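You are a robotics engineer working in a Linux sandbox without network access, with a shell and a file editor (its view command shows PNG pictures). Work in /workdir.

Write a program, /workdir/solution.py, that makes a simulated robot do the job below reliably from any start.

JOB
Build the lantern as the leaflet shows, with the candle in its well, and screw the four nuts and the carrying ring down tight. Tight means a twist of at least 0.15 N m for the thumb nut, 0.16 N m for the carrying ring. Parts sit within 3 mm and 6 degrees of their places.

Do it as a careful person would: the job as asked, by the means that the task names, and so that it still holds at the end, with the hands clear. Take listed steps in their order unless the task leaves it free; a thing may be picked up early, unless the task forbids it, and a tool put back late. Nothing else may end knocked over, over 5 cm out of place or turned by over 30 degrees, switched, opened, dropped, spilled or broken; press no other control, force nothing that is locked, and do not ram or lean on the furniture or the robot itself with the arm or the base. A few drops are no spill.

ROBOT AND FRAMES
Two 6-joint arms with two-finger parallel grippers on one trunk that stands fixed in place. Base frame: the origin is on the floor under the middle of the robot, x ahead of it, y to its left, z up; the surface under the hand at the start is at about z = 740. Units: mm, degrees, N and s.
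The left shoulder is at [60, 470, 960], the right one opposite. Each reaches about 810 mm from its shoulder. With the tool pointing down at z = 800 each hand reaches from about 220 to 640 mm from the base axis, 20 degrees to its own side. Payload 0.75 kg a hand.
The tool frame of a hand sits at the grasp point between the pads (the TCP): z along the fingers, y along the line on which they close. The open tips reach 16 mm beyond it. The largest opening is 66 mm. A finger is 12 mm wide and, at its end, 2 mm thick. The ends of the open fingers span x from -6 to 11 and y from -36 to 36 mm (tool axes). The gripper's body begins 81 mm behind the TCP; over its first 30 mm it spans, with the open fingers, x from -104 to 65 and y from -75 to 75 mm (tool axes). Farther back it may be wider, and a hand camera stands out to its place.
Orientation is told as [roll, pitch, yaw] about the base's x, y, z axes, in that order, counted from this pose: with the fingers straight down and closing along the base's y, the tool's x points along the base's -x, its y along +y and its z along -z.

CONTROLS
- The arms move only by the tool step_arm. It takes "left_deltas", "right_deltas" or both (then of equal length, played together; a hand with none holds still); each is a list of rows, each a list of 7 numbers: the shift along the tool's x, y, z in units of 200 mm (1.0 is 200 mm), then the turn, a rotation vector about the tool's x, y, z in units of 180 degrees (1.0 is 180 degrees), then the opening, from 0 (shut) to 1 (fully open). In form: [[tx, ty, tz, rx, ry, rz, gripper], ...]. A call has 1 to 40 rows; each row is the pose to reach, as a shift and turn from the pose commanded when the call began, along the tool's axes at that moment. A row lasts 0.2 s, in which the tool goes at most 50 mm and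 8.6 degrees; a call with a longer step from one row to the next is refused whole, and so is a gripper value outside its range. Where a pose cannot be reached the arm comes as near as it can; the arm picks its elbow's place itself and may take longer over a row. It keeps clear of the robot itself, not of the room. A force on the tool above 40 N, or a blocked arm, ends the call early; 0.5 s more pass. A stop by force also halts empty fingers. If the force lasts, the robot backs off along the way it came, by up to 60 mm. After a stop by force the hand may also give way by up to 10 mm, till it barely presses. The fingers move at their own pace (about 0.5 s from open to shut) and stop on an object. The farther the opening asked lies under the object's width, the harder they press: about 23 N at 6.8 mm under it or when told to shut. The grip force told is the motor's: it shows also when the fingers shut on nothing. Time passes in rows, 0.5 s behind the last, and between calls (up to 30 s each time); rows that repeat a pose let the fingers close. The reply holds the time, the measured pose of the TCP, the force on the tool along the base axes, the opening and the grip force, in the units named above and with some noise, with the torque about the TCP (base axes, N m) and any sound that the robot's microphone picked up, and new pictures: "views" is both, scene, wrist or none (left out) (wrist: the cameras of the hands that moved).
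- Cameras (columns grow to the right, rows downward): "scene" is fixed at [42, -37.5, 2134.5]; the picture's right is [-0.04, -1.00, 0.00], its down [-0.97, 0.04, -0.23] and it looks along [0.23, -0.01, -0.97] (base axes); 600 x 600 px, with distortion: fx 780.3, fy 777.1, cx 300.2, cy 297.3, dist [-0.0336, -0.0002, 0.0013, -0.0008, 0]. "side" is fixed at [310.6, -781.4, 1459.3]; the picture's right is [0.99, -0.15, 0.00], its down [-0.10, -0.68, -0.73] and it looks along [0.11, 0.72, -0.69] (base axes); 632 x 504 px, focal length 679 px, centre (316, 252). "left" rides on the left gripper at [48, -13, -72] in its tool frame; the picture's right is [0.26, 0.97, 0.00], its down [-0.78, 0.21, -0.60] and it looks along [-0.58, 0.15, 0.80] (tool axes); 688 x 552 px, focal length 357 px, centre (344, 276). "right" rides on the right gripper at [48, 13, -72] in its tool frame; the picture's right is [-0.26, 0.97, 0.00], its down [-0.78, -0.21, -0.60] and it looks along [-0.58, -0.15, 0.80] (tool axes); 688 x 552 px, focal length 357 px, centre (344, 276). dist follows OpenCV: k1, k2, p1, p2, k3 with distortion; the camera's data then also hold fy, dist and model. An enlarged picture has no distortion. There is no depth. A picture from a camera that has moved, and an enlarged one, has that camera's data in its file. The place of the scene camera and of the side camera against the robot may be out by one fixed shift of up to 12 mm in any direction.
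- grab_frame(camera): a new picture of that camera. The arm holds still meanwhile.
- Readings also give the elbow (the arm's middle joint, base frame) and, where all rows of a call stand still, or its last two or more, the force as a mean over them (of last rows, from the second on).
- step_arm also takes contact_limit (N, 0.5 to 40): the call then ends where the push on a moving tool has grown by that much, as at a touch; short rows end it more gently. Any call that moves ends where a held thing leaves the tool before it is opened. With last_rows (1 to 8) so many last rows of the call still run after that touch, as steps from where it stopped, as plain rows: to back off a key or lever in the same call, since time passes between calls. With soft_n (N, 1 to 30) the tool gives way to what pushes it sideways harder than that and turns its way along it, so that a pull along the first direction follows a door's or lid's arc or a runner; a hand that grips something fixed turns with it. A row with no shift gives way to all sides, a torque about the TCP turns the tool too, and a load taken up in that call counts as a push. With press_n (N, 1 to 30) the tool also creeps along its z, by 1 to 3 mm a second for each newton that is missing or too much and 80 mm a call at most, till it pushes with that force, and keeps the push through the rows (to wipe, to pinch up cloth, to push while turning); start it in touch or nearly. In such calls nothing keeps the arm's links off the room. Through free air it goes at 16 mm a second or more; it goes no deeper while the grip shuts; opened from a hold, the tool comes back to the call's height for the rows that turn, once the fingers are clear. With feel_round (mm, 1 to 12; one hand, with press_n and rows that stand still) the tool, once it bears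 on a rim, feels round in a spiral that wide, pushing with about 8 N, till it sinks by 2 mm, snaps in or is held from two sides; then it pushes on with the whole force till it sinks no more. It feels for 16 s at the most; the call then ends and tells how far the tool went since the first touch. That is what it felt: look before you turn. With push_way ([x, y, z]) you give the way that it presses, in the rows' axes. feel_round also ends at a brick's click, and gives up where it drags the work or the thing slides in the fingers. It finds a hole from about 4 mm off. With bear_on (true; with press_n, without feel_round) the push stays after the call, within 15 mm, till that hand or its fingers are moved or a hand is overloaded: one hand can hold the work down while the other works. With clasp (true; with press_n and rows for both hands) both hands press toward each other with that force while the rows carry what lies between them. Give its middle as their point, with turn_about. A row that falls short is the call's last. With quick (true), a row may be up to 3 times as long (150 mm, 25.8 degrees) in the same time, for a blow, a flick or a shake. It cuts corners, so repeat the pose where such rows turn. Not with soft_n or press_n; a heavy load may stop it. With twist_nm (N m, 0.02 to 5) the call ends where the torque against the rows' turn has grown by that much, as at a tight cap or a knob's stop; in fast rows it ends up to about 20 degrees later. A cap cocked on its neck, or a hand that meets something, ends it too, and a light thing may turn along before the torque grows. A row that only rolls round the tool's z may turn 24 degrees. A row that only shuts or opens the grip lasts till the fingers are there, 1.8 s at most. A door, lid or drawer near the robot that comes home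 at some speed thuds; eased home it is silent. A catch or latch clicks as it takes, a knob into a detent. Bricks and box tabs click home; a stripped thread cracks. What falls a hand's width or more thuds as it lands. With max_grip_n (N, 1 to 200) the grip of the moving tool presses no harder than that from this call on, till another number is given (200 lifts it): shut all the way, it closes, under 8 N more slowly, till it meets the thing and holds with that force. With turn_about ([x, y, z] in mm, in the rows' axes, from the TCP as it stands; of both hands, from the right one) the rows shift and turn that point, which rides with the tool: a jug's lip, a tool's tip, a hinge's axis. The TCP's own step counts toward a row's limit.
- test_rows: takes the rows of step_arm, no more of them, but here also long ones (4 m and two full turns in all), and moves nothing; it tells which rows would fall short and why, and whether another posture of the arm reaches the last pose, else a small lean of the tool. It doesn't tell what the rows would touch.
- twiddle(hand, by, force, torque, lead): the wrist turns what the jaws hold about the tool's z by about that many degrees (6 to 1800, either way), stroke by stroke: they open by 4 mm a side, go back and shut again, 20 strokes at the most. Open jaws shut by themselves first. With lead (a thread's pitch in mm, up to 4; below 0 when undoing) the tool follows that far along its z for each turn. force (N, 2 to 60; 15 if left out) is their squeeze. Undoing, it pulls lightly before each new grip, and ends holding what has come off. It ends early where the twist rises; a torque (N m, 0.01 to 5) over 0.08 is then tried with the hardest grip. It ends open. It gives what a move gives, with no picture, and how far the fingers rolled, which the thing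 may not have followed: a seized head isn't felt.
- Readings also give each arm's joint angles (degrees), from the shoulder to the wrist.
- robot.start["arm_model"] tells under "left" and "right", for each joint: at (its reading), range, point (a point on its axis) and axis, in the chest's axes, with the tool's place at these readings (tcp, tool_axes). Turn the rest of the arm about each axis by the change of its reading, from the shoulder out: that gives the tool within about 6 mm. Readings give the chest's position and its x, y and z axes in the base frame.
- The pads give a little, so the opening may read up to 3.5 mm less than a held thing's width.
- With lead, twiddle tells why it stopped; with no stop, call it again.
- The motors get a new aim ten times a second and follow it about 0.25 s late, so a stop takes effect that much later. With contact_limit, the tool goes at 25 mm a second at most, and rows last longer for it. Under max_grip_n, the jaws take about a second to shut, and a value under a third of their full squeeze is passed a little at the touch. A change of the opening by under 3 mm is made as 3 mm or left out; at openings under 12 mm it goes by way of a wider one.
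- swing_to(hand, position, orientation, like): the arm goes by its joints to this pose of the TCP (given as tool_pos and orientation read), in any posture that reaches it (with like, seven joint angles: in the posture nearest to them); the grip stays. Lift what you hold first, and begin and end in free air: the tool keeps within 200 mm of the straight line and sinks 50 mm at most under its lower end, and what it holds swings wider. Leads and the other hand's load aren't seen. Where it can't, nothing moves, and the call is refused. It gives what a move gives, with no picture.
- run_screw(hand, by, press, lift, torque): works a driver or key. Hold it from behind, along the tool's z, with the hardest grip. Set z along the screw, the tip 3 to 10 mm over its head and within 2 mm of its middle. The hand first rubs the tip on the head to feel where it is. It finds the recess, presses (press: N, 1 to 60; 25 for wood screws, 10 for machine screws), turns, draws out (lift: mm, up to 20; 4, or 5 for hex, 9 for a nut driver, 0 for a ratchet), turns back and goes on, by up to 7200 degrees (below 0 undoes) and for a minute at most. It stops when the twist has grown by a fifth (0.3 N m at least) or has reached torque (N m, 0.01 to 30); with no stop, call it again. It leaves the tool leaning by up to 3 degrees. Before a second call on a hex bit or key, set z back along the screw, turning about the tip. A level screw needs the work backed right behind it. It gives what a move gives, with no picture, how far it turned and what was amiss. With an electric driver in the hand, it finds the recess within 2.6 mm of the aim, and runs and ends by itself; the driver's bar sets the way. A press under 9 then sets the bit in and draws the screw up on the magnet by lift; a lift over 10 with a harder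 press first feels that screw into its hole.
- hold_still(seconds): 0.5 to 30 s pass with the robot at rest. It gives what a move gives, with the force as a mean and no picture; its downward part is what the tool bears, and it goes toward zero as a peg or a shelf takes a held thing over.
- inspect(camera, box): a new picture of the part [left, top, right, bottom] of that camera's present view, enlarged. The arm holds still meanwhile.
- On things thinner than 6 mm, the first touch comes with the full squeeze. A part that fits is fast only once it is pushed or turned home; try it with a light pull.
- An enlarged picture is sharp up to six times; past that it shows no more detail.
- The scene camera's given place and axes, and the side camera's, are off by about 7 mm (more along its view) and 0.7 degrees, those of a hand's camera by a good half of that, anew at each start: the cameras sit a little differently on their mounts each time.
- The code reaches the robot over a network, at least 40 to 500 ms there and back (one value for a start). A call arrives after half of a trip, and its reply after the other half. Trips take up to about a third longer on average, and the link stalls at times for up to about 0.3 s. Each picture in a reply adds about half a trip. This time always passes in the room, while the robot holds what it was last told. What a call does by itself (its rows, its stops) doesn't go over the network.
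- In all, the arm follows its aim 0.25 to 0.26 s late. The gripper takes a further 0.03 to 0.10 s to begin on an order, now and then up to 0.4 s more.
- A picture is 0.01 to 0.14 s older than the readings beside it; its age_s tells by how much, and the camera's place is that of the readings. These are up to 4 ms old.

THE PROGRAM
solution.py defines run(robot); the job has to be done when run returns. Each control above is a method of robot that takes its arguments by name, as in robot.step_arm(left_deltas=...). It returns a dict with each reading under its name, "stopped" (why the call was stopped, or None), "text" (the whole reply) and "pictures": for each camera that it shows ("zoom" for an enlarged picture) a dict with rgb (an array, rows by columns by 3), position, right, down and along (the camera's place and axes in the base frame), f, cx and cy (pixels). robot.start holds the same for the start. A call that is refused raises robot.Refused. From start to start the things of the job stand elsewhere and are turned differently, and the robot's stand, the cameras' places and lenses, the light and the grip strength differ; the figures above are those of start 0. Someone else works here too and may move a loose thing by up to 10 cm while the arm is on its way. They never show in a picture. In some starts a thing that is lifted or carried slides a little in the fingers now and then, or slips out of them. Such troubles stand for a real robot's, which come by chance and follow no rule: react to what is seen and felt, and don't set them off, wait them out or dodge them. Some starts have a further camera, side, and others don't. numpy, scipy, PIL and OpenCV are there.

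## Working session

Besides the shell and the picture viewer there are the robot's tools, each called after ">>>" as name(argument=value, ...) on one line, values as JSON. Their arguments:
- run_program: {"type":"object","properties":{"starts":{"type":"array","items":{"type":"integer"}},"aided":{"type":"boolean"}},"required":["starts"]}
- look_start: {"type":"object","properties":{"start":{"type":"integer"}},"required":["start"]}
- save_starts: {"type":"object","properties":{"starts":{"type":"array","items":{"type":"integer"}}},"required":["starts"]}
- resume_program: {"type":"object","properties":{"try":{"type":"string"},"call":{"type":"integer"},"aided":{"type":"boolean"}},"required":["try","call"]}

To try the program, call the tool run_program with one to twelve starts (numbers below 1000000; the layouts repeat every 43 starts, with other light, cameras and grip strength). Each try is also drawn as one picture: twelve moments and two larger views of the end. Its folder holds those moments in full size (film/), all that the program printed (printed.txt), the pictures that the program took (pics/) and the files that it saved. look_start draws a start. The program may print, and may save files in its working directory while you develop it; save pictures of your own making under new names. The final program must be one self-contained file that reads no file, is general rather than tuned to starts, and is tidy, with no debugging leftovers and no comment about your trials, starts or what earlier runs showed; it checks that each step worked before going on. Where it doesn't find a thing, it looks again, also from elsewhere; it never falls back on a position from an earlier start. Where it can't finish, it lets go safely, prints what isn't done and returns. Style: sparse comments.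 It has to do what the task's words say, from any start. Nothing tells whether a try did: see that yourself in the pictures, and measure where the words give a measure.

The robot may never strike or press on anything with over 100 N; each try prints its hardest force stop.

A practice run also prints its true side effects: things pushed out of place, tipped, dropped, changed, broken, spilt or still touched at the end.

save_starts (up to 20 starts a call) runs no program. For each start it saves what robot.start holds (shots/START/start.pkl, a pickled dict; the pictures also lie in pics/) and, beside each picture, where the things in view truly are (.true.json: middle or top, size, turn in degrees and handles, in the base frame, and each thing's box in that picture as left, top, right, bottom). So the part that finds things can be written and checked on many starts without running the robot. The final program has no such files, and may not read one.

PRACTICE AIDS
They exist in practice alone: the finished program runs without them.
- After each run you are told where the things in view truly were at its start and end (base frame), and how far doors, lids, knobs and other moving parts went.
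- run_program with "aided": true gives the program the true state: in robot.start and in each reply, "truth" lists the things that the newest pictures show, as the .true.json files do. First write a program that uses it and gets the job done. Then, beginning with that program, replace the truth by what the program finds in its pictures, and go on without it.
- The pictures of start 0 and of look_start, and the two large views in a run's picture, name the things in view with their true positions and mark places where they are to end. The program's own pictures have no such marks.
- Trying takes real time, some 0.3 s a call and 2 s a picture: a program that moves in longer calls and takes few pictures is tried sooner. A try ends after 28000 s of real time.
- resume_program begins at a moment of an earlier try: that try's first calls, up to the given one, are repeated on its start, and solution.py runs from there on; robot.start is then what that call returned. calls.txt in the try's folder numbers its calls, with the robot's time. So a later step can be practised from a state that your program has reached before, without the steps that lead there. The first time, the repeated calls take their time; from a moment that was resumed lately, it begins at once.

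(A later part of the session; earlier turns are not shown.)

```bash
cd /workdir; cat dev/src/10_geom.py dev/src/20_shapes.py
```

```text
import time

import cv2
import numpy as np
from scipy.spatial import ConvexHull
from scipy.spatial.transform import Rotation

X, Y, Z = np.eye(3)
SIDE = {"left": -1, "right": 1}
TOOL_DOWN = np.diag([-1.0, 1.0, -1.0])
CORNERS = [(1, 1), (-1, 1), (-1, -1), (1, -1)]
UPPER, FORE, HAND = float(np.hypot(60, 300)), 300.0, 199.75
MAX_GAP, TIP, TABLE = 66.0, 17.3, 740.0
rng = np.random.default_rng(0)


class Trouble(Exception):
    """A step did not work out."""


# ---------------------------------------------------------------- geometry

def norm(v):
    return np.linalg.norm(v, axis=-1)


def unit(v):
    v = np.asarray(v, float)
    return v / (norm(v)[..., None] + 1e-12)


def rot(v):
    return cv2.Rodrigues(np.radians(np.asarray(v, float)))[0]


def rotvec(R):
    return np.degrees(Rotation.from_matrix(R[:3, :3]).as_rotvec())


def pose(p=(0, 0, 0), R=None):
    T = np.eye(4)
    T[:3, 3] = p
    if R is not None:
        T[:3, :3] = R
    return T


def flat(x, y, z, yaw=0.0):
    return pose((x, y, z), rot((0, 0, yaw)))


def inv(T):
    return pose(-T[:3, :3].T @ T[:3, 3], T[:3, :3].T)


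def apply(T, P):
    return np.asarray(P, float) @ T[:3, :3].T + T[:3, 3]


def shifted(T, d):
    return pose(d) @ T


def turned(T, turn, about):
    return pose(about) @ pose(R=rot(turn)) @ pose(-np.asarray(about)) @ T


def twist(x):
    return pose(x[:3], rot(x[3:]))


def untwist(T):
    return np.r_[T[:3, 3], rotvec(T)]


def yaw_of(T):
    return np.degrees(np.arctan2(T[1, 0] - T[0, 1], T[0, 0] + T[1, 1]))


def lean_of(T):
    return np.degrees(np.arccos(np.clip(T[..., 2, 2], -1, 1)))


def wrap(a, period=360):
    return (a + period / 2) % period - period / 2


def heading(deg):
    return np.array([np.cos(np.radians(deg)), np.sin(np.radians(deg)), 0.0])


def skew(v):
    return np.array([[0, -v[2], v[1]], [v[2], 0, -v[0]], [-v[1], v[0], 0]])


def adjoint(T):
    A = np.zeros((6, 6))
    A[:3, :3] = A[3:, 3:] = T[:3, :3]
    A[:3, 3:] = np.radians(skew(T[:3, 3]) @ T[:3, :3])
    return A


def shoulder(hand):
    return np.array([60.0, -470.0 * SIDE[hand], 960.0])


def chain(hand, q):
    """The tool's pose, and each joint's axis and a point on it."""
    s, start = SIDE[hand], shoulder(hand)
    R1 = rot((0, 0, s * q[0]))
    R2 = R1 @ rot((0, q[1], 0))
    R3 = R2 @ rot((0, q[2], 0))
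    R4 = R3 @ rot((0, 0, s * q[3]))
    R5 = R4 @ rot((0, q[4], 0))
    elbow = start + R2 @ (60, 0, 300)
    wrist = elbow + FORE * R3[:, 2]
    axes = np.array([s * Z, R1[:, 1], R1[:, 1], s * R3[:, 2], R4[:, 1], s * R5[:, 2]])
    points = np.array([start, start, elbow, wrist, wrist, wrist])
    return pose(wrist + HAND * R5[:, 2], R5 @ rot((0, 0, s * q[5]))), axes, points


def forward(hand, q):
    return chain(hand, q)[0]


def inverse(hand, T, near=None):
    """Joint angles for one pose or many, with the elbow up; near chooses between the two wrist postures."""
    s = SIDE[hand]
    w = T[..., :3, 3] - HAND * T[..., :3, 2] - shoulder(hand)
    turn = np.arctan2(w[..., 1], w[..., 0])
    bend = np.arccos(np.clip((norm(w) ** 2 - UPPER ** 2 - FORE ** 2) / (2 * UPPER * FORE), -1, 1))
    lift = np.arctan2(norm(w[..., :2]), w[..., 2]) - np.arctan2(FORE * np.sin(bend), UPPER + FORE * np.cos(bend))
    across = np.stack([-np.sin(turn), np.cos(turn), 0 * turn], -1)
    along = np.stack([np.cos(turn) * np.sin(lift + bend), np.sin(turn) * np.sin(lift + bend), np.cos(lift + bend)], -1)
    M = np.stack([np.cross(across, along), across, along], -2) @ T[..., :3, :3]
    crook = np.arctan2(60, 300)
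    q = np.degrees(np.stack([s * turn, lift - crook, bend + crook, s * np.arctan2(M[..., 1, 2], M[..., 0, 2]),
                             np.arccos(np.clip(M[..., 2, 2], -1, 1)), s * np.arctan2(M[..., 2, 1], -M[..., 2, 0])], -1))
    if near is not None:
        other = np.r_[q[:3], wrap(q[3] + 180), -q[4], wrap(q[5] + 180)]
        if abs(wrap(other - near)).sum() < abs(wrap(q - near)).sum():
            return other
    return q


# ---------------------------------------------------------------- shapes

def box(lo, hi):
    return np.array([(x, y, z) for x in (lo[0], hi[0]) for y in (lo[1], hi[1]) for z in (lo[2], hi[2])], float)


def prism(radius, z0, z1, at=(0, 0), top=None, sides=10):
    ring = np.array([heading(a) for a in np.arange(sides) * 360 / sides])
    return np.vstack([ring * radius + (*at, z0), ring * (top or radius) + (*at, z1)])


def square(half, at=(0, 0), depth=None):
    return [(at[0] + a * half, at[1] + b * (depth or half)) for a, b in ((-1, -1), (1, -1), (1, 1), (-1, 1))]


class Solid:
    """A convex hull."""

    def __init__(self, points):
        self.points = np.asarray(points, float)
        planes = np.unique(ConvexHull(self.points).equations.round(6), axis=0)
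        self.normals, self.offsets = planes[:, :3], -planes[:, 3]
        self.middle = (self.points.min(0) + self.points.max(0)) / 2
        self.radius = norm(self.points - self.middle).max()

    def hides(self, P, eye, grow=-0.15):
        ray = unit(eye - P)
        rate, room = ray @ self.normals.T, self.offsets + grow - P @ self.normals.T
        t = room / np.where(abs(rate) < 1e-9, 1e-9, rate)
        enter = np.maximum(np.where(rate <= -1e-9, t, -1e9).max(1), 0.8)
        return enter < np.minimum(np.where(rate > -1e-9, t, 1e9).min(1), norm(eye - P))

    def distance(self, P):
        return (P @ self.normals.T - self.offsets).max(-1)

    def skin(self, step):
        """Points on the surface, about step apart."""
        found = [self.points]
        for corners in self.points[ConvexHull(self.points).simplices]:
            n = int(norm(corners - corners[[1, 2, 0]]).max() * 1.3 / step) + 1
            a, b = np.tril_indices(n + 1)
            found.append(np.stack([n - a, a - b, b], 1) @ corners / n)
        P = np.vstack(found)
        first = np.unique(np.round(P / step) @ (1, 1e3, 1e6), return_index=True)[1]
        return P[np.union1d(first, range(len(self.points)))]


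class Shape:
    """A part as its creases, the outlines of its round pieces, and convex solids."""

    def __init__(self):
        self.creases, self.rounds, self.solids = [], [], []
        self.groups, self.clear = 0, False

    def line(self, a, b, face, other=None, step=4.0):
        a, b = np.array(a, float), np.array(b, float)
        n = max(2, round(norm(b - a) / step))
        for t in (np.arange(n) + 0.5) / n:
            self.creases.append([*a + (b - a) * t, *unit(b - a), *face, *(face if other is None else other), self.groups])
        self.groups += 1

    def loop(self, corners, z, face=Z, outer=True, step=4.0):
        for a, b in zip(corners, corners[1:] + corners[:1]):
            out = unit((b[1] - a[1], a[0] - b[0], 0))
            self.line((*a, z), (*b, z), out if face is None else face, out if outer else None, step)

    def circle(self, at, radius, n, face=Z, outer=True):
        for k in range(n):
            out = heading(k * 360 / n)
            first = out if face is None else face
            self.creases.append([*at + radius * out, *np.cross(Z, out), *first, *(out if outer else first),
                                 self.groups + 4 * k // n])
        self.groups += 4

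    def cylinder(self, at, radius, z0, z1, n):
        self.rounds += [[*at, z, *Z, radius, self.groups] for z in np.linspace(z0, z1, n)]
        self.groups += 2

    def hoop(self, middle, radius, tube, n):
        outs = [np.array([h[0], 0, h[1]]) for h in map(heading, np.arange(n) * 360 / n)]
        for k, out in enumerate(outs):
            self.rounds.append([*middle + radius * out, *np.cross(Y, out), tube, self.groups + 2 * (4 * k // n)])
        self.groups += 8
        for a, b in zip(outs[::4], outs[4::4] + outs[:1]):
            self.solid([middle + c * (radius + r) + y * Y for c in (a, b) for r in (-2, 2) for y in (-2, 2)])

    def block(self, lo, hi, step=4.0, foot=True):
        corners = [(lo[0], lo[1]), (hi[0], lo[1]), (hi[0], hi[1]), (lo[0], hi[1])]
        self.loop(corners, hi[2], step=step)
        if foot:
            self.loop(corners, lo[2], face=-Z, step=2 * step)
        self.solid(box(lo, hi))

    def solid(self, points):
        self.solids.append(Solid(points))

    def done(self):
        self.creases = np.array(self.creases).reshape(-1, 13)
        self.rounds = np.array(self.rounds).reshape(-1, 8)
        self.points = np.vstack([s.points for s in self.solids])
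        self.middle = (self.points.min(0) + self.points.max(0)) / 2
        self.skin, self.hull = (np.vstack([s.skin(step) for s in self.solids]) for step in (3, 16))
        return self

    def outline(self, eye):
        """Edge points, their directions and their edge numbers, as seen from eye."""
        c = self.creases
        ray = unit(eye - c[:, :3])
        c = c[np.maximum((ray * c[:, 6:9]).sum(1), (ray * c[:, 9:12]).sum(1)) > 0.08]
        P, G, group = [c[:, :3]], [c[:, 3:6]], [c[:, 12]]
        r = self.rounds
        ray = eye - r[:, :3]
        ray -= (ray * r[:, 3:6]).sum(1, keepdims=True) * r[:, 3:6]
        cos = r[:, 6:7] / (norm(ray)[:, None] + 1e-9)
        ok = cos[:, 0] < 0.8
        r, ray, cos = r[ok], unit(ray[ok]), cos[ok]
        for k, side in enumerate((1, -1)):
            P.append(r[:, :3] + r[:, 6:7] * (cos * ray + side * np.sqrt(1 - cos ** 2) * np.cross(r[:, 3:6], ray)))
            G.append(r[:, 3:6])
            group.append(r[:, 7] + k)
        P, G, group = np.vstack(P), np.vstack(G), np.concatenate(group).astype(int)
        ok = norm(np.cross(unit(eye - P), G)) > 0.12
        return P[ok], G[ok], group[ok]


def base_shape():
    s = Shape()
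    s.block((-72, -72, 0), (72, 72, 24))
    s.circle(24 * Z, 23.4, 24, outer=False)
    for a, b in CORNERS:
        at = (50 * a, 50 * b)
        s.loop(square(11.7, at), 24, outer=False, step=5)
        s.cylinder(at, 2.75, 45, 140, 16)
        s.cylinder(at, 2.9, 149, 153, 3)
        s.solid(prism(2.7, 24, 157, at, sides=6))
    return s.done()


def post_shape():
    s = Shape()
    w, g, k = 10.87, 2.05, 6.2
    s.loop([(-w, -w), (w, -w), (w, -g), (k, -g), (k, g), (w, g), (w, w), (g, w), (g, k), (-g, k), (-g, w), (-w, w)],
           120, step=2.5)
    s.circle(120 * Z, 3.45, 12, outer=False)
    s.loop(square(w), 0, face=-Z, step=3)
    for a, b in CORNERS:
        s.line((a * w, b * w, 0), (a * w, b * w, 120), a * X, b * Y, step=6)
    for a in (-g, g):
        s.line((w, a, 0), (w, a, 120), X, step=10)
        s.line((a, w, 0), (a, w, 120), Y, step=10)
    s.solid(box((-w, -w, 0), (w, w, 120)))
    return s.done()


def board_shape():
    s = Shape()
    s.block((-59.8, -59.8, 0), (59.8, 59.8, 10))
    return s.done()


def rack_shape():
    s = Shape()
    s.block((-99.8, -57.9, 0), (99.8, 57.9, 20))
    return s.done()


def roof_shape():
    s = Shape()
    s.block((-68, -68, 0), (68, 68, 8))
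    for a, b in CORNERS:
        s.circle(np.array([50 * a, 50 * b, 8.0]), 3.85, 12, outer=False)
    s.block((-16.9, -16.9, 8), (16.9, 16.9, 43.9), step=3, foot=False)
    s.solid(np.vstack([box((-34, -34, 7), (34, 34, 8)), box((-16, -16, 8), (16, 16, 17))]))
    s.cylinder((0, 0), 3.05, 48, 65, 6)
    s.solid(prism(3, 44, 68, sides=6))
    return s.done()


def pane_shape():
    s = Shape()
    s.clear = True
    for face in (Y, -Y):
        def bar(x0, z0, x1, z1, step=5):
            s.line((x0, 1.55 * face[1], z0), (x1, 1.55 * face[1], z1), face, step=step)
        for up in (1, -1):
            bar(-37.6, 56.8 + up * 55.8, 37.6, 56.8 + up * 55.8)
            bar(-31, 56.8 + up * 50.8, 31, 56.8 + up * 50.8)
            for a in (1, -1):
                bar(a * 2.45, 56.8, a * 37.4, 56.8 + up * 50.8)
                bar(0, 56.8 + up * 3.55, a * 32.5, 56.8 + up * 50.8)
        for a in (1, -1):
            bar(a * 43.5, 4, a * 43.5, 110, step=8)
    s.solid(box((-43.5, -1.5, 0), (43.5, 1.5, 113.6)))
    return s.done()


def nut_shape():
    s = Shape()
    s.circle(13 * Z, 10.1, 24)
    s.circle(3 * Z, 10.2, 24, face=-Z)
    s.circle(13 * Z, 3.4, 16, outer=False)
    s.cylinder((0, 0), 10.3, 5, 11, 3)
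    s.solid(np.vstack([prism(10.1, 3, 13), prism(7, 0, 3)]))
    return s.done()


def cowl_shape():
    s = Shape()
    s.circle(9 * Z, 27, 36)
    s.circle(0 * Z, 27, 36, face=-Z)
    s.circle(16 * Z, 3.75, 12, outer=False)
    s.solid(np.vstack([prism(26.8, 0, 9), prism(5, 9, 16)]))
    return s.done()


def candle_shape():
    s = Shape()
    s.circle(61.5 * Z, 21.8, 32)
    s.circle(62 * Z, 18, 24, outer=False)
    s.circle(0 * Z, 22, 32, face=-Z)
    s.cylinder((0, 0), 22, 6, 56, 10)
    s.solid(prism(21.6, 0, 61.8))
    s.solid(prism(3, 60, 76, sides=4))
    return s.done()


def ring_shape():
    s = Shape()
    s.circle(12 * Z, 11.9, 24, face=None)
    s.circle(0 * Z, 11.9, 24, face=-Z)
    s.circle(0 * Z, 3.35, 8, face=-Z, outer=False)
    s.cylinder((0, 0), 11.9, 2, 10, 4)
    s.solid(np.vstack([prism(11.8, 0, 12), prism(8, 12, 14)]))
    s.hoop(29 * Z, 15, 2.9, 32)
    return s.done()


def leaflet_shape():
    s = Shape()
    up, face = np.array([151.5, 0, 262.4]), np.array([-0.866, 0, 0.5])
    corners = [214 * Y, -214 * Y, up - 214 * Y, up + 214 * Y]
    for a, b in zip(corners, corners[1:] + corners[:1]):
        s.line(a, b, face, step=12)
    s.solid([c - depth * face for c in corners for depth in (0, 3)])
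    return s.done()


def fingertips_shape(gap):
    s = Shape()
    for side in (1, -1):
        for edge in (((9.6, 0.1, 17.3), (-2.3, -0.1, 17.0)), ((-2.3, -0.1, 17.0), (-17.0, 3.9, -25)),
                     ((7.4, 2.3, 17.3), (13.1, 13.4, -10))):
            s.line(*((np.array(edge) + gap / 2 * Y) * (1, side, 1)), unit((1, 0, -1)), step=2)
    s.solid(box((-1, -1, 0), (1, 1, 1)))
    s.clear = True
    return s.done()


def finger_solid(side):
    levels = ((TIP, -2.5, 9.8, 0, 2.3), (-38, -22, 24, 3, 24), (-52, -27, 27, 4, 26), (-81, -19, 19, 5, 26))
    return Solid([(x, side * y, z) for z, x0, x1, y0, y1 in levels for x in (x0, x1) for y in (y0, y1)])


SHAPES = {"base": base_shape(), "post": post_shape(), "board": board_shape(), "rack": rack_shape(),
          "roof": roof_shape(), "pane": pane_shape(), "nut": nut_shape(), "cowl": cowl_shape(),
          "candle": candle_shape(), "ring": ring_shape(), "leaflet": leaflet_shape()}
FINGERS = {side: finger_solid(side) for side in (1, -1)}
PALM = [Solid(box((-20, -76, -106), (30, 76, -81))), Solid(box((-119, -22, -140), (25, 22, -94))),
        Solid(box((-32, -32, -225), (32, 32, -100)))]
LENS = Solid(box((20, -26, -96), (65, 26, -74)))
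LIMB = Solid(box((-30, -30, -20), (30, 30, 320)))
PLATFORM = Solid(box((-400, -640, 700), (168, 640, 836)))
```

```bash
cd /workdir; cat dev/src/30_view.py dev/src/40_world.py
```

```text
# ---------------------------------------------------------------- pictures

class View:
    LINEAR = ((np.arange(256) / 255.0) ** 2.2).astype(np.float32)

    def __init__(self, picture):
        self.rgb = np.ascontiguousarray(picture["rgb"])
        self.h, self.w = self.rgb.shape[:2]
        U, _, V = np.linalg.svd(np.array([picture["right"], picture["down"], picture["along"]]).T)
        self.told = pose(picture["position"], U @ V)
        self.f = np.array([picture["f"], picture.get("fy", picture["f"])])
        self.c = np.array([picture["cx"], picture["cy"]]) - 0.5
        self.dist = picture.get("dist")
        self.linear = cv2.GaussianBlur(self.LINEAR[self.rgb], (0, 0), 0.7)
        self.soft = cv2.GaussianBlur(self.rgb.astype(np.float32), (0, 0), 0.9)
        self.fields = {}

    def pixels(self, P):
        x = P[..., :2] / np.maximum(P[..., 2:], 1e-3)
        if self.dist is not None:
            k1, k2, p1, p2, k3 = self.dist
            a, b = x[..., 0], x[..., 1]
            r = np.minimum(a * a + b * b, 2)
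            x = np.stack([a * k + 2 * p1 * a * b + p2 * (r + 2 * a * a),
                          b * k + p1 * (r + 2 * b * b) + 2 * p2 * a * b], -1)
        return x * self.f + self.c

    def inside(self, uv, border=3):
        return ((uv > border) & (uv < (self.w - 1 - border, self.h - 1 - border))).all(-1)

    def lookup(self, image, uv):
        uv = np.asarray(uv)
        u = np.clip(np.rint(uv[..., 0]), 0, self.w - 1).astype(np.intp)
        v = np.clip(np.rint(uv[..., 1]), 0, self.h - 1).astype(np.intp)
        return image[v, u]

    def edge_field(self, blur):
        """Edge directions as doubled-angle vectors, so that clutter cancels when they are blurred."""
        if not self.fields:
            gx, gy = (cv2.Sobel(self.soft, cv2.CV_32F, a, 1 - a, scale=1 / 8) for a in (1, 0))
            xx, xy, yy = (gx * gx).mean(2), (gx * gy).mean(2), (gy * gy).mean(2)
            self.grain = max(0.35, float(np.sqrt(np.percentile(xx + yy, 40))))
            scale = xx + yy + (3.5 * self.grain + 0.01 * self.soft.mean(2)) ** 2
            self.fields[0] = np.dstack([(xx - yy) / scale, 2 * xy / scale])
        if blur not in self.fields:
            self.fields[blur] = cv2.GaussianBlur(self.fields[0], (0, 0), blur) * max(1.0, 0.6 * blur)
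        return self.fields[blur]

    def edges_across(self, uv, normal, reach=5):
        """Offsets and strengths of the edges that cross each normal."""
        self.edge_field(0)
        steps = np.arange(-reach - 1, reach + 1.01, 0.5)
        along = normal[:, ::-1] * (-1, 1)
        strips = []
        for a in (-1.5, 0, 1.5):
            at = ((uv + a * along)[:, None] + steps[None, :, None] * normal[:, None]).astype(np.float32)
            strips.append(cv2.remap(self.linear, at[..., 0], at[..., 1], cv2.INTER_CUBIC,
                                    borderMode=cv2.BORDER_REPLICATE))
        strip = np.maximum(np.mean(strips, 0), 0)
        slope = norm(strip[:, 3:-1] - strip[:, 1:-3])
        level = 255 * strip ** (1 / 2.2)
        strength = norm(level[:, 3:-1] - level[:, 1:-3])[:, 1:-1] / np.sqrt(3) / self.grain
        a, b, c = slope[:, :-2], slope[:, 1:-1], slope[:, 2:]
        peak = (b >= a) & (b > c) & (strength > 1.8)
        sideways = np.abs(255 * np.maximum(strips[0], 0) ** (1 / 2.2) - 255 * np.maximum(strips[2], 0) ** (1 / 2.2))
        peak &= sideways[:, 3:-3].mean(2) / 3 / self.grain < 0.5 * strength + 0.3
        offset = steps[3:-3] + 0.25 * (a - c) / np.minimum(a - 2 * b + c, -1e-9) * peak
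        return offset, np.where(peak, strength / (strength + 4), 0)


class Fit:
    """A shape's pose in a picture, as a twist away from where it was expected."""

    def __init__(self, x, info=None, hit=(), uv=(), surprise=0.0):
        self.x, self.info, self.hit, self.uv, self.surprise = x, info, hit, uv, surprise
        self.hits, self.count = int(np.sum(hit)), len(hit)
        self.share = self.hits / max(self.count, 1)
        self.good = False


def project_edges(view, T, P, G):
    """Pixels, normals and their change with a twist of the shape, for its edge points P along G."""
    Pc = apply(T, P)
    uv = view.pixels(Pc)
    x, y, z = Pc.T
    D = np.zeros((len(P), 2, 3))
    D[:, 0, 0], D[:, 1, 1] = view.f[0] / z, view.f[1] / z
    D[:, 0, 2], D[:, 1, 2] = -view.f[0] * x / z ** 2, -view.f[1] * y / z ** 2
    D = D @ T[:3, :3]
    normal = unit(np.einsum("nij,nj->ni", D, G))[:, ::-1] * (1, -1)
    return uv, normal, np.concatenate([D, np.radians(np.cross(P[:, None], D))], 2)


def search(view, T, P, G, cov, tries):
    """Twists, drawn from the prior and annealed, that lay the edge points on edges of the picture."""
    keep = rng.permutation(len(P))[:160]
    uv, normal, J = project_edges(view, T, P[keep], G[keep])
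    spread = np.sqrt(np.einsum("nij,jk,nik->", J, cov, J) / len(uv))
    if spread < 1.2:
        return [np.zeros(6)]
    wanted = np.stack([normal[:, 0] ** 2 - normal[:, 1] ** 2, 2 * normal[:, 0] * normal[:, 1]], 1).astype(np.float32)
    prior = np.linalg.inv(cov)
    motion = np.einsum("nij,nik->jk", J, J) / len(uv)
    J = J.reshape(-1, 6).T
    xs = 1.2 * rng.standard_normal((int(tries * np.clip(spread / 8, 0.3, 3)), 6)) @ np.linalg.cholesky(cov).T
    xs[0] = 0
    for blur in [b for b in (8, 5, 3, 3, 2, 2) if b < spread / 3] + [1.5, 1, 1]:
        at = uv + (xs @ J).reshape(len(xs), -1, 2)
        score = (view.lookup(view.edge_field(blur), at) * wanted).sum(2) * view.inside(at, 0)
        score = score.mean(1) - 0.004 * np.einsum("ni,ij,nj->n", xs, prior, xs)
        order = xs[np.argsort(-score)[:400]]
        best, free = [], np.ones(len(order), bool)
        while free.any() and len(best) < 24:
            best.append(order[free.argmax()])
            d = order - best[-1]
            free &= np.einsum("ni,ij,nj->n", d, motion, d) > (0.8 * blur) ** 2
        step = np.linalg.cholesky(np.linalg.inv(4 * motion / blur ** 2 + 3 * prior))
        counts = np.ceil(tries / 10 / (1 + np.arange(len(best)))).astype(int) + 10
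        xs = np.repeat(best, counts, 0)
        xs = np.vstack([best, xs + rng.standard_normal(xs.shape) @ step.T])
    return best[:3] + [np.zeros(6)]


def refine(view, T, edges, cov, x):
    prior = np.linalg.inv(cov)
    for widths in ((2.5, 2, 1.5), (1.5, 1, 1)):
        at = T @ twist(x)
        P, G, group = edges(at)
        if len(P) < 8:
            return Fit(x)
        uv, normal, J = project_edges(view, at, P, G)
        J = np.einsum("ni,nij->nj", normal, J)
        offset, strength = view.edges_across(uv, normal)
        rows, dx = np.arange(len(P)), np.zeros(6)
        for width in widths:
            miss = offset - (J @ dx)[:, None]
            k = (strength * np.exp(-0.5 * (miss / width) ** 2)).argmax(1)
            weight = strength[rows, k] / (1 + (miss[rows, k] / (0.6 * width)) ** 2) ** 2
            # the points of one edge share much of their error
            weight /= 0.3 ** 2 + 0.2 ** 2 * np.bincount(group, weight)[group]
            info = J.T @ (weight[:, None] * J)
            dx = np.linalg.solve(info + prior, J.T @ (weight * offset[rows, k]) - prior @ x)
        x = untwist(twist(x) @ twist(dx))
    hit = (strength[rows, k] > 0.35) & (abs(offset[rows, k] - J @ dx) < 0.9)
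    return Fit(x, info, hit, uv, float(x @ prior @ x))


def match(view, T, edges, cov, spread, tries=2500):
    """The best fit of a shape expected at T in the camera's frame; edges(T) gives its visible edge points."""
    P, G, _ = edges(T)
    if len(P) < 8:
        return Fit(np.zeros(6))
    fits = [refine(view, T, edges, cov, x) for x in search(view, T, P, G, spread, tries)]
    return max(fits, key=lambda f: f.hits - 0.3 * f.count - 0.3 * f.surprise)


# ---------------------------------------------------------------- what is where

FIT_NOISE = np.diag([0.08, 0.08, 0.08, 0.03, 0.03, 0.03]) ** 2
ROUGH_NOISE = np.diag([1, 1, 2, 0.4, 0.4, 0.3]) ** 2


class Frame:
    """A pose in its parent's frame. Its error is six states of the world's Kalman filter."""

    def __init__(self, world, local, parent, sd):
        self.world, n = world, len(world.P)
        self.at = slice(n, n + 6)
        world.P = np.pad(world.P, (0, 6))
        world.frames.append(self)
        self.put(local, parent, sd)

    @property
    def T(self):
        return self.local if self.parent is None else self.parent.T @ self.local

    @property
    def p(self):
        return self.T[:3, 3]

    def put(self, local, parent, sd):
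        self.local, self.parent = local, parent
        self.world.P[self.at] = self.world.P[:, self.at] = 0
        self.loosen(sd)

    def loosen(self, sd, about=np.eye(4)):
        A = adjoint(about)
        self.world.P[self.at, self.at] += A @ np.diag(np.square(sd)) @ A.T

    def attach(self, parent):
        local, J = self.T, self.jacobian()
        if parent is not None:
            local, J = inv(parent.T) @ local, self.jacobian_in(parent)
        A = np.eye(len(self.world.P))
        A[self.at] = J
        self.local, self.parent, self.world.P = local, parent, A @ self.world.P @ A.T

    def own_jacobian(self):
        return np.eye(6)

    def jacobian(self):
        J = np.zeros((6, len(self.world.P)))
        if self.parent is not None:
            J = adjoint(inv(self.local)) @ self.parent.jacobian()
        J[:, self.at] = self.own_jacobian()
        return J

    def jacobian_in(self, other):
        return self.jacobian() - adjoint(inv(self.T) @ other.T) @ other.jacobian()

    def doubt_in(self, other):
        H = self.jacobian_in(other)
        return H @ self.world.P @ H.T

    def correct(self, x):
        self.local = self.local @ twist(x)

    def under(self, other):
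        return self is other or (self.parent is not None and self.parent.under(other))


class Joints(Frame):
    """The wrist's flange, from the joints' readings and their unknown offsets."""

    def __init__(self, world, hand, q):
        self.hand, self.q, self.offsets = hand, q, np.zeros(6)
        root = Frame(world, pose(shoulder(hand)), None, (4, 4, 4, 0.3, 0.3, 0.3))
        super().__init__(world, np.eye(4), root, (1, 1, 1.3, 2, 2.5, 2.5))
        self.correct(0)

    def correct(self, x):
        self.offsets = self.offsets + x
        self.local = shifted(forward(self.hand, self.q + self.offsets), -shoulder(self.hand))

    def own_jacobian(self):
        T, axes, points = chain(self.hand, self.q + self.offsets)
        return np.hstack([np.radians(np.cross(axes, T[:3, 3] - points)) @ T[:3, :3], axes @ T[:3, :3]]).T


class Body(Frame):
    def __init__(self, world, kind):
        super().__init__(world, np.eye(4), None, np.ones(6))
        self.kind, self.shape = kind, SHAPES[kind]
        self.found, self.seat = False, None

    @property
    def middle(self):
        return apply(self.T, self.shape.middle)

    def solids(self):
        return [(self.T, s) for s in self.shape.solids]

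    def load(self):
        """This body and all that stands on it."""
        return [self] + [b for group in self.world.parts.values() for b in group if b is not self and b.under(self)]

    def nudge(self, shift, turn, lift=0.0, lean=0.0):
        """Allows for a move along the table, and perhaps a little off it."""
        self.loosen((shift, shift, lift, lean, lean, turn), inv(self.T) @ pose(self.middle))

    def rest(self, T, shift=2.0, turn=2.0):
        self.put(T, None, np.zeros(6))
        self.nudge(shift, turn, *((0.1, 0.03) if lean_of(T) < 1 else (0.7, 3)))
        self.seat = None
        for body in self.load():
            body.found = True

    def forget(self):
        self.put(self.T, None, np.ones(6))
        self.seat = None
        for body in self.load():
            body.found = False


class World:
    def __init__(self):
        self.P, self.frames, self.arms = np.zeros((0, 0)), [], {}
        self.parts = {kind: [Body(self, kind) for _ in range(4 if kind in ("post", "pane", "nut") else 1)]
                      for kind in SHAPES}
        for post, (a, b) in zip(self.parts["post"], CORNERS):
            post.put(flat(35 * a, 35 * b, 10), self.one("board"), (0.5, 0.5, 0.2, 0.1, 0.1, 1))
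        for pane, x in zip(self.parts["pane"], (-75, -25, 25, 75)):
            pane.put(flat(x, 0, 6, 90), self.one("rack"), (1, 0.4, 0.2, 1, 0.1, 0.3))

    @property
    def bodies(self):
        return [b for group in self.parts.values() for b in group if b.found]

    @property
    def tools(self):
        return [arm.tool for arm in self.arms.values()]

    def one(self, kind):
        return self.parts[kind][0]

    def absorb(self, H, cov, x, info):
        """Takes in the best twist x of a measurement with the prior cov and the information info."""
        prior = np.linalg.inv(cov)
        gain = self.P @ H.T @ prior
        self.P = self.P - gain @ (cov - np.linalg.inv(info + prior)) @ gain.T
        self.P = (self.P + self.P.T) / 2
        step = gain @ x
        for frame in self.frames:
            frame.correct(step[frame.at])

    def screens(self, camera, but=()):
        """What may hide an edge: solids in the camera's frame, each with a margin."""
        back = inv(camera.T)
        found = [(back @ T, s, 0.5) for b in self.bodies if b not in but and not b.shape.clear for T, s in b.solids()]
        found.append((back, PLATFORM, 3))
        for arm in self.arms.values():
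            if camera is arm.camera:
                found += [(back @ T, s, 0.6) for T, s in arm.fingers()]
            else:
                found += [(back @ T, s, 5) for T, s in arm.solids()]
        return found

    @staticmethod
    def unhidden(view, P, screens):
        """Which of the points P, in the camera's frame, show in the view."""
        ok = (P[:, 2] > 15) & view.inside(view.pixels(P))
        rays, far = unit(P), norm(P)
        for T, solid, margin in screens:
            middle = apply(T, solid.middle)
            reach = solid.radius + margin
            near = ok & (norm(np.cross(rays, middle)) < reach) & (far > norm(middle) - reach)
            if near.any():
                back = inv(T)
                ok[near] = ~solid.hides(apply(back, P[near]), back[:3, 3], margin)
        return ok

    def edges(self, view, parts, screens):
        """A function that gives the visible edge points of some rigidly joined shapes at a pose."""
        def visible(T):
            found = []
            for k, (shape, local) in enumerate(parts):
                P, G, group = shape.outline(inv(T @ local)[:3, 3])
                found.append((apply(local, P), G @ local[:3, :3].T, group + 100 * k))
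            P, G, group = map(np.concatenate, zip(*found))
            own = [(T @ local, s, -0.15) for shape, local in parts if not shape.clear for s in shape.solids]
            ok = self.unhidden(view, apply(T, P), screens + own)
            return P[ok], G[ok], group[ok]
        return visible

    def fit(self, view, camera, bodies, noise=FIT_NOISE, near=None):
        """Fits bodies as one rigid group, looking no farther than near (mm and degrees) if that is given."""
        first = bodies[0]
        H = first.jacobian_in(camera)
        cov = spread = H @ self.P @ H.T + noise
        if near is not None:
            A = adjoint(pose(first.shape.middle))
            spread = np.linalg.inv(np.linalg.inv(cov) + np.linalg.inv(A @ np.diag(np.repeat(near, 3) ** 2.0) @ A.T))
        edges = self.edges(view, [(b.shape, inv(first.T) @ b.T) for b in bodies], self.screens(camera, bodies))
        fit = match(view, inv(camera.T) @ first.T, edges, cov, spread)
        fit.H, fit.cov = H, cov
        return fit

    def measure(self, view, camera, bodies, least=0.55, **options):
        """As fit, and a good fit corrects the estimate."""
        fit = self.fit(view, camera, bodies, **options)
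        fit.good = fit.hits >= 12 and fit.share >= least and fit.surprise < 30
        if fit.good:
            self.absorb(fit.H, fit.cov, fit.x, fit.info)
        return fit
```

```bash
cd /workdir; cat dev/src/45_find.py dev/src/50_arm.py
```

```text
# ---------------------------------------------------------------- finding things

# Bounds on log(green), log(red / blue) and log(red / green), all against the table's grey.
BROWN, WOOD = ((-1.6, 0.07, 0.05), (-0.42, 0.42, 0.25)), ((-0.5, 0.24, 0.06), (0.4, 0.65, 0.23))
WHITE, GREY = ((0.08, -0.16, -0.08), (1, 0.14, 0.06)), ((-0.55, -0.07, -0.04), (0.18, 0.08, 0.04))
COLOURS = {"base": BROWN, "roof": BROWN, "board": WOOD, "rack": WOOD, "leaflet": WHITE, "post": WHITE, "pane": WHITE,
           "candle": ((-0.25, 0.085, -0.02), (0.7, 0.27, 0.085)), "cowl": ((-2.5, 0.55, 0.36), (0.6, 1.7, 0.85)),
           "nut": ((-1.8, 0.68, 0.08), (0.9, 2.4, 0.35)), "ring": ((-4, -0.3, -0.15), (-0.58, 0.07, 0.05))}
AREA = ((150, -760), (800, 640))


def grid(lo, hi, step, z=TABLE):
    x, y = np.meshgrid(np.arange(lo[0], hi[0], step), np.arange(lo[1], hi[1], step), indexing="ij")
    return np.dstack([x, y, np.full(x.shape, z, float)])


def resting(kind, turn):
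    R = rot(turn)
    return pose(-(SHAPES[kind].points @ R[2]).min() * Z, R)


def ways_to_rest(kind):
    """A part's stable poses on a table, the usual one first, each with the turn after which it looks the same."""
    turns = {"base": [((0, 0, 0), 90)], "board": [((0, 0, 0), 90)], "rack": [((0, 0, 0), 180)],
             "roof": [((0, 0, 0), 90)], "pane": [((90, 0, 0), 180)],
             "post": [((0, 0, 0), 90), ((90, 0, 0), 180)], "ring": [((106, 0, 0), 360), ((0, 0, 0), 180)],
             "candle": [((0, 0, 0), 0), ((90, 0, 0), 360)], "cowl": [((0, 0, 0), 0), ((180, 0, 0), 0)],
             "nut": [((0, 0, 0), 0), ((180, 0, 0), 0), ((90, 0, 0), 180)]}
    return [(resting(kind, turn), period) for turn, period in turns[kind]]


def level(T, ways):
    """The stable pose that is nearest to T."""
    rest = max((r for r, _ in ways), key=lambda r: r[2, :3] @ T[2, :3])
    return pose((*T[:2, 3], TABLE + rest[2, 3]), rot((0, 0, yaw_of(T @ inv(rest)))) @ rest[:3, :3])


class Sight:
    """A picture with its camera, and what of the table it shows."""

    def __init__(self, world, view, camera, enlarge=None):
        self.world, self.view, self.camera, self.enlarge = world, view, camera, enlarge
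        P = grid((250, -400), (650, 400), 8).reshape(-1, 3)
        colours = view.lookup(view.soft, self.pixels(P[self.shows(P)]))
        colours = colours if len(colours) > 200 else view.soft[::4, ::4].reshape(-1, 3)
        plain = (colours[:, 1] > 75) & (np.ptp(colours, axis=1) < 0.18 * colours[:, 1])
        grey = np.median(colours[plain] if plain.any() else colours, 0)
        r, g, b = np.log((view.soft + 2) / (grey + 2)).transpose(2, 0, 1)
        self.tones = np.dstack([g, r - b, r - g])

    def pixels(self, P):
        return self.view.pixels(apply(inv(self.camera.T), P))

    def shows(self, P, but=()):
        return self.world.unhidden(self.view, apply(inv(self.camera.T), P), self.world.screens(self.camera, but))

    def mask(self, bounds):
        return ((self.tones > bounds[0]) & (self.tones < bounds[1])).all(2).astype(np.float32)

    def unexplained(self, kind):
        """Where the kind's colour shows and no known thing of that colour accounts for it."""
        mask = self.mask(COLOURS[kind])
        known = [(T, s) for b in self.world.bodies if COLOURS[b.kind] == COLOURS[kind] for T, s in b.solids()]
        known += [(T, s) for arm in self.world.arms.values() for T, s in arm.solids()] + [(np.eye(4), PLATFORM)]
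        for T, solid in known:
            P = apply(inv(self.camera.T) @ T, solid.points)
            if P[:, 2].min() > 5:
                outline = cv2.convexHull(np.clip(self.view.pixels(P), -5000, 5000).astype(np.int32))
                cv2.fillConvexPoly(mask, outline, 0)
        return mask

    def blobs(self, kind, ways, area=AREA):
        """Poses on the table at which a part would cover its colour, with the table round it; the best first."""
        view, shape = self.view, SHAPES[kind]
        own, table = self.unexplained(kind), self.mask(GREY)
        solids = shape.solids if kind == "ring" else shape.solids[:1]
        size = 2 * max(s.radius for s in solids)
        inner = np.vstack([s.middle + 0.8 * (s.skin(size / 7) - s.middle) for s in solids])
        inner = inner[rng.permutation(len(inner))[:70]]
        hull, middle = np.vstack([s.points for s in solids]), shape.middle
        places = grid(*area, np.clip(size / 16, 2.5, 16)).reshape(-1, 3)
        places = places[apply(inv(self.camera.T), places)[:, 2] > 30]
        places = places[view.inside(self.pixels(places), -view.w / 4)]
        if not len(places):
            return []
        scale = view.f[0] / np.median(norm(places - self.camera.p))
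        near = cv2.blur(own, (max(3, int(size * scale * 0.7)),) * 2)
        outward = np.array([heading(a)[:2] for a in range(0, 360, 24)])
        found = []
        for rest, period in ways:
            at = places[view.lookup(near, self.pixels(places + apply(rest, middle)[2] * Z)) > 0.12]
            for yaw in np.arange(-period / 2, period / 2, 10) if period else [0]:
                T = flat(0, 0, 0, yaw) @ shifted(rest, -apply(rest, middle) * (1, 1, 0))
                uv = self.pixels(at[:, None] + apply(T, inner))
                seen = view.inside(uv, 0)
                score = (view.lookup(own, uv) * seen).sum(1) / np.maximum(seen.sum(1), 0.7 * len(inner))
                best = np.argsort(-score)[:400]
                uv = self.pixels(at[best, None] + apply(T, hull))
                corners = np.take_along_axis(uv, (uv @ outward.T).argmax(1)[..., None], 1)
                uv = corners + (1.5 + 3 * scale) * outward
                score = score[best] * (0.45 + 0.55 * view.lookup(table, uv).mean(1)) - 0.5 * view.lookup(own, uv).mean(1)
                found += [(s, at[k], T) for s, k in zip(score, best) if s > 0.2]
        picked = []
        for score, place, T in sorted(found, key=lambda f: -f[0]):
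            if len(picked) < 8 and all(norm(place - other) > 0.6 * size for _, other, _ in picked):
                picked.append((score, place, T))
        return [(score, shifted(T, place)) for score, place, T in picked]

    def close_up(self, bodies):
        """An enlarged picture of the bodies, if the camera is far from them."""
        if self.enlarge is None:
            return self.view
        uv = self.pixels(np.vstack([apply(b.T, b.shape.points) for b in bodies]))
        half = int(np.clip(np.ptp(uv, axis=0).max() / 2 + 14, 55, 220))
        u, v = np.clip((uv.min(0) + uv.max(0)) / 2, half, (self.view.w - half, self.view.h - half)).astype(int).tolist()
        return self.enlarge([u - half, v - half, u + half, v + half])

    def discover(self, body, ways, area=AREA):
        """Looks for a body that is not yet found, by its colour first and then by its edges."""
        trials, group = [], body.load()
        for score, T in self.blobs(body.kind, ways, area):
            body.rest(T, 40, 30)
            if self.shows(apply(T, body.shape.points), group + self.world.parts["pane"]).mean() > 0.3:
                fit = self.world.fit(self.view, self.camera, group, ROUGH_NOISE, (6, 6))
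                trials.append((score + fit.hits / (fit.count + 10), T @ twist(fit.x) if fit.share > 0.5 else T))
        for score, T in sorted(trials, key=lambda t: -t[0])[:3]:
            body.rest(level(T, ways), 40, 30)
            if score > 0.7 and self.world.measure(self.close_up(group), self.camera, group, 0.6,
                                                  noise=ROUGH_NOISE, near=(5, 8)).good:
                return True
        body.forget()
        return False

    def table_front(self):
        """How near to the robot the table is seen to come."""
        nearest = min(apply(b.T, b.shape.points)[:, 0].min() for b in self.world.bodies)
        P = grid((150, -380), (nearest + 8, 380), 3)[::-1]
        seen = self.shows(P.reshape(-1, 3)).reshape(P.shape[:2])
        tone = self.view.lookup(self.tones[..., 0], self.pixels(P))
        for k in range(2, len(P) - 2):
            both = seen[k - 2:k + 3].all(0)
            if both.sum() < 30 or np.median(np.ptp(tone[k - 2:k + 3, both], axis=0)) > 0.06:
                return min(P[k, 0, 0], nearest)
        return min(170, nearest)

    def find_leaflet(self):
        """It stands behind the parts and faces the robot."""
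        leaflet, white = self.world.one("leaflet"), self.mask(WHITE)
        places = np.array([b.p for b in self.world.bodies])
        inner = leaflet.shape.middle + 0.95 * (leaflet.shape.solids[0].skin(25) - leaflet.shape.middle)
        trials = []
        for x in (20, 90, 160):
            for y in (-100, 0, 100, 200):
                leaflet.rest(flat(places[:, 0].max() + x, self.world.one("base").p[1] + y, TABLE), 200, 15)
                fit = self.world.fit(self.view, self.camera, [leaflet], near=(40, 9))
                T = leaflet.T @ twist(fit.x)
                trials.append((fit.hits / (fit.count + 15) + 0.5 * self.view.lookup(white, self.pixels(apply(T, inner))).mean(), T))
        score, T = max(trials, key=lambda t: t[0])
        leaflet.rest(flat(*T[:2, 3], TABLE, yaw_of(T)), 4, 1)
        if score < 0.6:
            leaflet.forget()
        return score


# ---------------------------------------------------------------- the arms

FRICTION = np.array([0.15, 0.65, 0.3, 0.15, 0.2, 0.2])
STIFFNESS = np.array([43, 265, 227, 78, 37, 10.4])
LOWEST = np.array([-150, -95, 25, -110, 12, -165])
HIGHEST = np.array([150, 66, 170, 110, 121, 165])
PARKED = np.array([-70.0, -35, 110, 0, 95, -50])
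FLEX = np.array([0.3, 0.3, 0.3, 0.06, 0.06, 0.06])


def between(A, B, t):
    return pose(A[:3, 3] + t * (B[:3, 3] - A[:3, 3]), A[:3, :3] @ rot(t * rotvec(inv(A) @ B)))


def play(paths, free=True, turn=8.0, **options):
    """Takes arms along paths of joint readings, leading each joint by its friction. Returns why they stopped, if so."""
    arms = list(paths)
    count = max(map(len, paths.values()))
    todo = [np.array([paths[arm][min(k, len(paths[arm]) - 1)] for arm in arms]) for k in range(count)]
    while todo:
        start = before = np.array([arm.q for arm in arms])
        aims = [np.array([arm.aim for arm in arms])]
        lead = aims[0] - start
        while todo and len(aims) < 36:
            lead = np.clip(lead + 4 * (todo[0] - before), -FRICTION, FRICTION)
            before = todo.pop(0)
            x = np.array([untwist(inv(forward(arm.hand, a)) @ forward(arm.hand, b))
                          for arm, a, b in zip(arms, aims[-1], before + lead)])
            pieces = 1 + int(max(norm(x[:, :3]).max() / 46, norm(x[:, 3:]).max() / turn))
            aims += list(np.linspace(aims[-1], before + lead, pieces + 1)[1:])
        aims = np.array(aims[1:41])
        reply = arms[0].robot.step_arm(**{arm.hand + "_deltas": arm.rows(aims[:, k]) for k, arm in enumerate(arms)}, **options)
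        for k, arm in enumerate(arms):
            arm.read(reply)
            arm.aim = arm.q.copy() if reply["stopped"] else aims[-1, k]
            if free and not reply["stopped"]:
                lag = arm.aim - arm.q
                stuck = lag - np.clip(lag, -1.3 * FRICTION, 1.3 * FRICTION)
                arm.aim = arm.aim - np.where(abs(arm.q - start[k]) > 0.15, 0.7 * (lag - lead[k]), stuck)
        if reply["stopped"]:
            return reply["stopped"]
    return None


class Arm:
    def __init__(self, robot, world, hand):
        self.robot, self.world, self.hand = robot, world, hand
        read = self.read_pose(robot.start)
        self.mount = inv(read) @ View(robot.start["pictures"][hand]).told
        self.joints = Joints(world, hand, inverse(hand, read))
        self.wrist = Frame(world, np.eye(4), self.joints, (1.2, 1.2, 0.7, 0.3, 0.3, 0.3))
        self.tool = Frame(world, np.eye(4), self.wrist, FLEX)
        self.camera = Frame(world, self.mount, self.tool, (2.8, 2.8, 4.9, 0.25, 0.25, 0.25))
        self.aim = self.q.copy()
        self.read(robot.start)
        self.opening = MAX_GAP
        world.arms[hand] = self

    @property
    def q(self):
        return self.joints.q

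    @property
    def T(self):
        return self.tool.T

    @property
    def held(self):
        return next((b for b in self.world.bodies if b.parent is self.tool), None)

    def read_pose(self, reply):
        turn = Rotation.from_euler("xyz", reply[self.hand + "_orientation"], degrees=True)
        return pose(reply[self.hand + "_tool_pos"], turn.as_matrix() @ TOOL_DOWN)

    def read(self, reply):
        self.reply = reply
        self.gap = reply[self.hand + "_finger_gap"]
        self.force = np.array(reply.get(self.hand + "_mean force", reply[self.hand + "_contact_force"]))
        self.arrive(self.read_pose(reply))
        return reply

    def arrive(self, read):
        q = inverse(self.hand, read, self.q)
        keep, at = np.exp(-norm(q - self.q) / 40), self.tool.at
        self.world.P[at] *= keep
        self.world.P[:, at] *= keep
        self.tool.loosen(FLEX * np.sqrt(1 - keep ** 2))
        self.tool.local = twist(keep * untwist(self.tool.local))
        self.joints.q = q
        self.joints.correct(0)

    def picture(self, zoom=None):
        if zoom is None:
            view = View(self.robot.grab_frame(camera=self.hand)["pictures"][self.hand])
        else:
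            view = View(self.robot.inspect(camera=self.hand, box=zoom)["pictures"]["zoom"])
        self.arrive(view.told @ inv(self.mount))
        return view

    def sight_fingers(self, view):
        """Fixes the camera's place on the hand by the fingertips in its picture."""
        H = self.tool.jacobian_in(self.camera)
        cov = H @ self.world.P @ H.T + FIT_NOISE
        edges = self.world.edges(view, [(fingertips_shape(self.gap), np.eye(4))], [])
        fit = match(view, inv(self.camera.local), edges, cov, cov)
        if fit.share > 0.7:
            self.world.absorb(H, cov, fit.x, fit.info)
        return fit.share > 0.7

    def fingers(self, T=None):
        T = self.T if T is None else T
        return [(T @ pose(side * self.gap / 2 * Y), solid) for side, solid in FINGERS.items()]

    def solids(self):
        points = chain(self.hand, self.q + self.joints.offsets)[2]
        limbs = []
        for a, b in (points[1:3], points[2:4]):
            z = unit(b - a)
            y = unit(np.cross(Z, z))
            limbs.append((pose(a, np.array([np.cross(y, z), y, z]).T), LIMB))
        return self.fingers() + [(self.T, s) for s in PALM + [LENS]] + limbs

    def solve(self, T):
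        """The readings at which the tool truly has the pose T."""
        nominal = shifted(inv(self.joints.parent.T) @ T @ inv(self.wrist.local @ self.tool.local), shoulder(self.hand))
        return inverse(self.hand, nominal) - self.joints.offsets

    def pose_at(self, q):
        flange = shifted(forward(self.hand, q + self.joints.offsets), -shoulder(self.hand))
        return self.joints.parent.T @ flange @ self.wrist.local @ self.tool.local

    def strain(self, T):
        """How awkward each of the poses T is; infinite where the arm cannot take it."""
        q = self.solve(T)
        cost = ((np.maximum(60 - q[..., 2], 0) / 20) ** 2 + (q[..., 3] / 70) ** 2 + ((180 - lean_of(T)) / 28) ** 2
                + (np.maximum(35 - q[..., 4], 0) / 15) ** 2 + (np.maximum(abs(q[..., 5]) - 110, 0) / 35) ** 2)
        return np.where(((q > LOWEST) & (q < HIGHEST)).all(-1), cost, np.inf)

    def play(self, path, **options):
        return play({self: path}, **options)

    def rows(self, aims):
        back = inv(forward(self.hand, self.aim))
        return [[*map(float, untwist(back @ forward(self.hand, q)) / (200, 200, 200, 180, 180, 180)),
                 self.opening / MAX_GAP] for q in aims]

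    def line(self, T, step=30.0, start=None):
        A = self.T if start is None else start
        x = untwist(inv(A) @ T)
        n = int(max(1, np.ceil(norm(x[:3]) / step), np.ceil(norm(x[3:]) / min(6, step))))
        return [self.solve(between(A, T, (k + 1) / n)) for k in range(n)]

    def curve(self, corners, step=38.0):
        """Rows along straight pieces in joint space, eased at both ends."""
        qs = np.vstack([np.linspace(a, b, 25)[1:] for a, b in zip([self.q] + corners, corners)])
        qs = np.vstack([self.q, qs])
        poses = [forward(self.hand, q) for q in qs]
        steps = np.array([untwist(inv(A) @ B) for A, B in zip(poses, poses[1:])])
        effort = np.max([norm(steps[:, :3]) / step, norm(steps[:, 3:]) / 7.2, abs(np.diff(qs, axis=0)).max(1) / 14], 0)
        effort = np.r_[0, np.cumsum(effort + 1e-9)]
        pace = np.ones(int(np.ceil(effort[-1])) + 1)
        pace[[0, -1]] = 0.5
        marks = np.cumsum(pace) / pace.sum() * effort[-1]
        return list(np.array([np.interp(marks, effort, q) for q in qs.T]).T)

    def move(self, T, step=30.0, **options):
        path = self.line(T, step)
        return self.play(path + path[-1:], **options)

    def settle(self, T, point=(0, 0, 0), within=0.6, tries=6):
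        """Corrects until a point of the tool is within so many mm of where it lies with the tool at T."""
        for _ in range(tries):
            miss = apply(T, point) - apply(self.T, point)
            if norm(miss * (1, 1, 0.6)) < within and norm(rotvec(inv(self.T) @ T)) < 0.3 + within / 2:
                return True
            if self.move(T):
                break
        return False

    def sway(self, T, point, press, reach, turn=(0, 0), rows=12, lead_in=()):
        """Bears down from T with a force that grows from press[0] to press[1], while a point of the tool
        sways by reach in all directions, rocks by turn[0] and twists by turn[1]."""
        q, at = self.solve(T), apply(T, point)
        _, axes, pivots = chain(self.hand, q + self.joints.offsets)
        J = np.cross(axes, at - pivots) / 1000
        give = np.degrees(J / STIFFNESS[:, None])
        soft = give[:, :2] * np.array([1, 0, 0, 1, 1, 1])[:, None]
        soft = soft @ np.linalg.inv(1000 * np.radians(J[:, :2].T @ soft))
        sink = -give[:, 2] + 0.5 * soft @ (1000 * np.radians(J[:, :2].T @ give[:, 2]))
        spin = np.array([self.solve(turned(T, axis, at)) - q for axis in (X, Y, Z)]).T
        path, phase = list(lead_in), rng.uniform(0, 360)
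        for k in range(1, rows + 1):
            force, size = (np.interp(k, (1, rows), x) for x in (press, reach))
            side = np.sin(k * np.pi / 3) * heading(phase + 11 * k)
            angles = turn[0] * np.cross(side, Z) + turn[1] * np.sin(k * np.pi / 4) * Z
            path.append(q + force * sink + soft @ (size * side[:2]) + spin @ angles)
        return self.play(path + path[-1:], free=False)

    def grip(self, opening):
        self.opening = opening
        self.read(self.robot.step_arm(**{self.hand + "_deltas": self.rows([self.aim] * 2)}))
```

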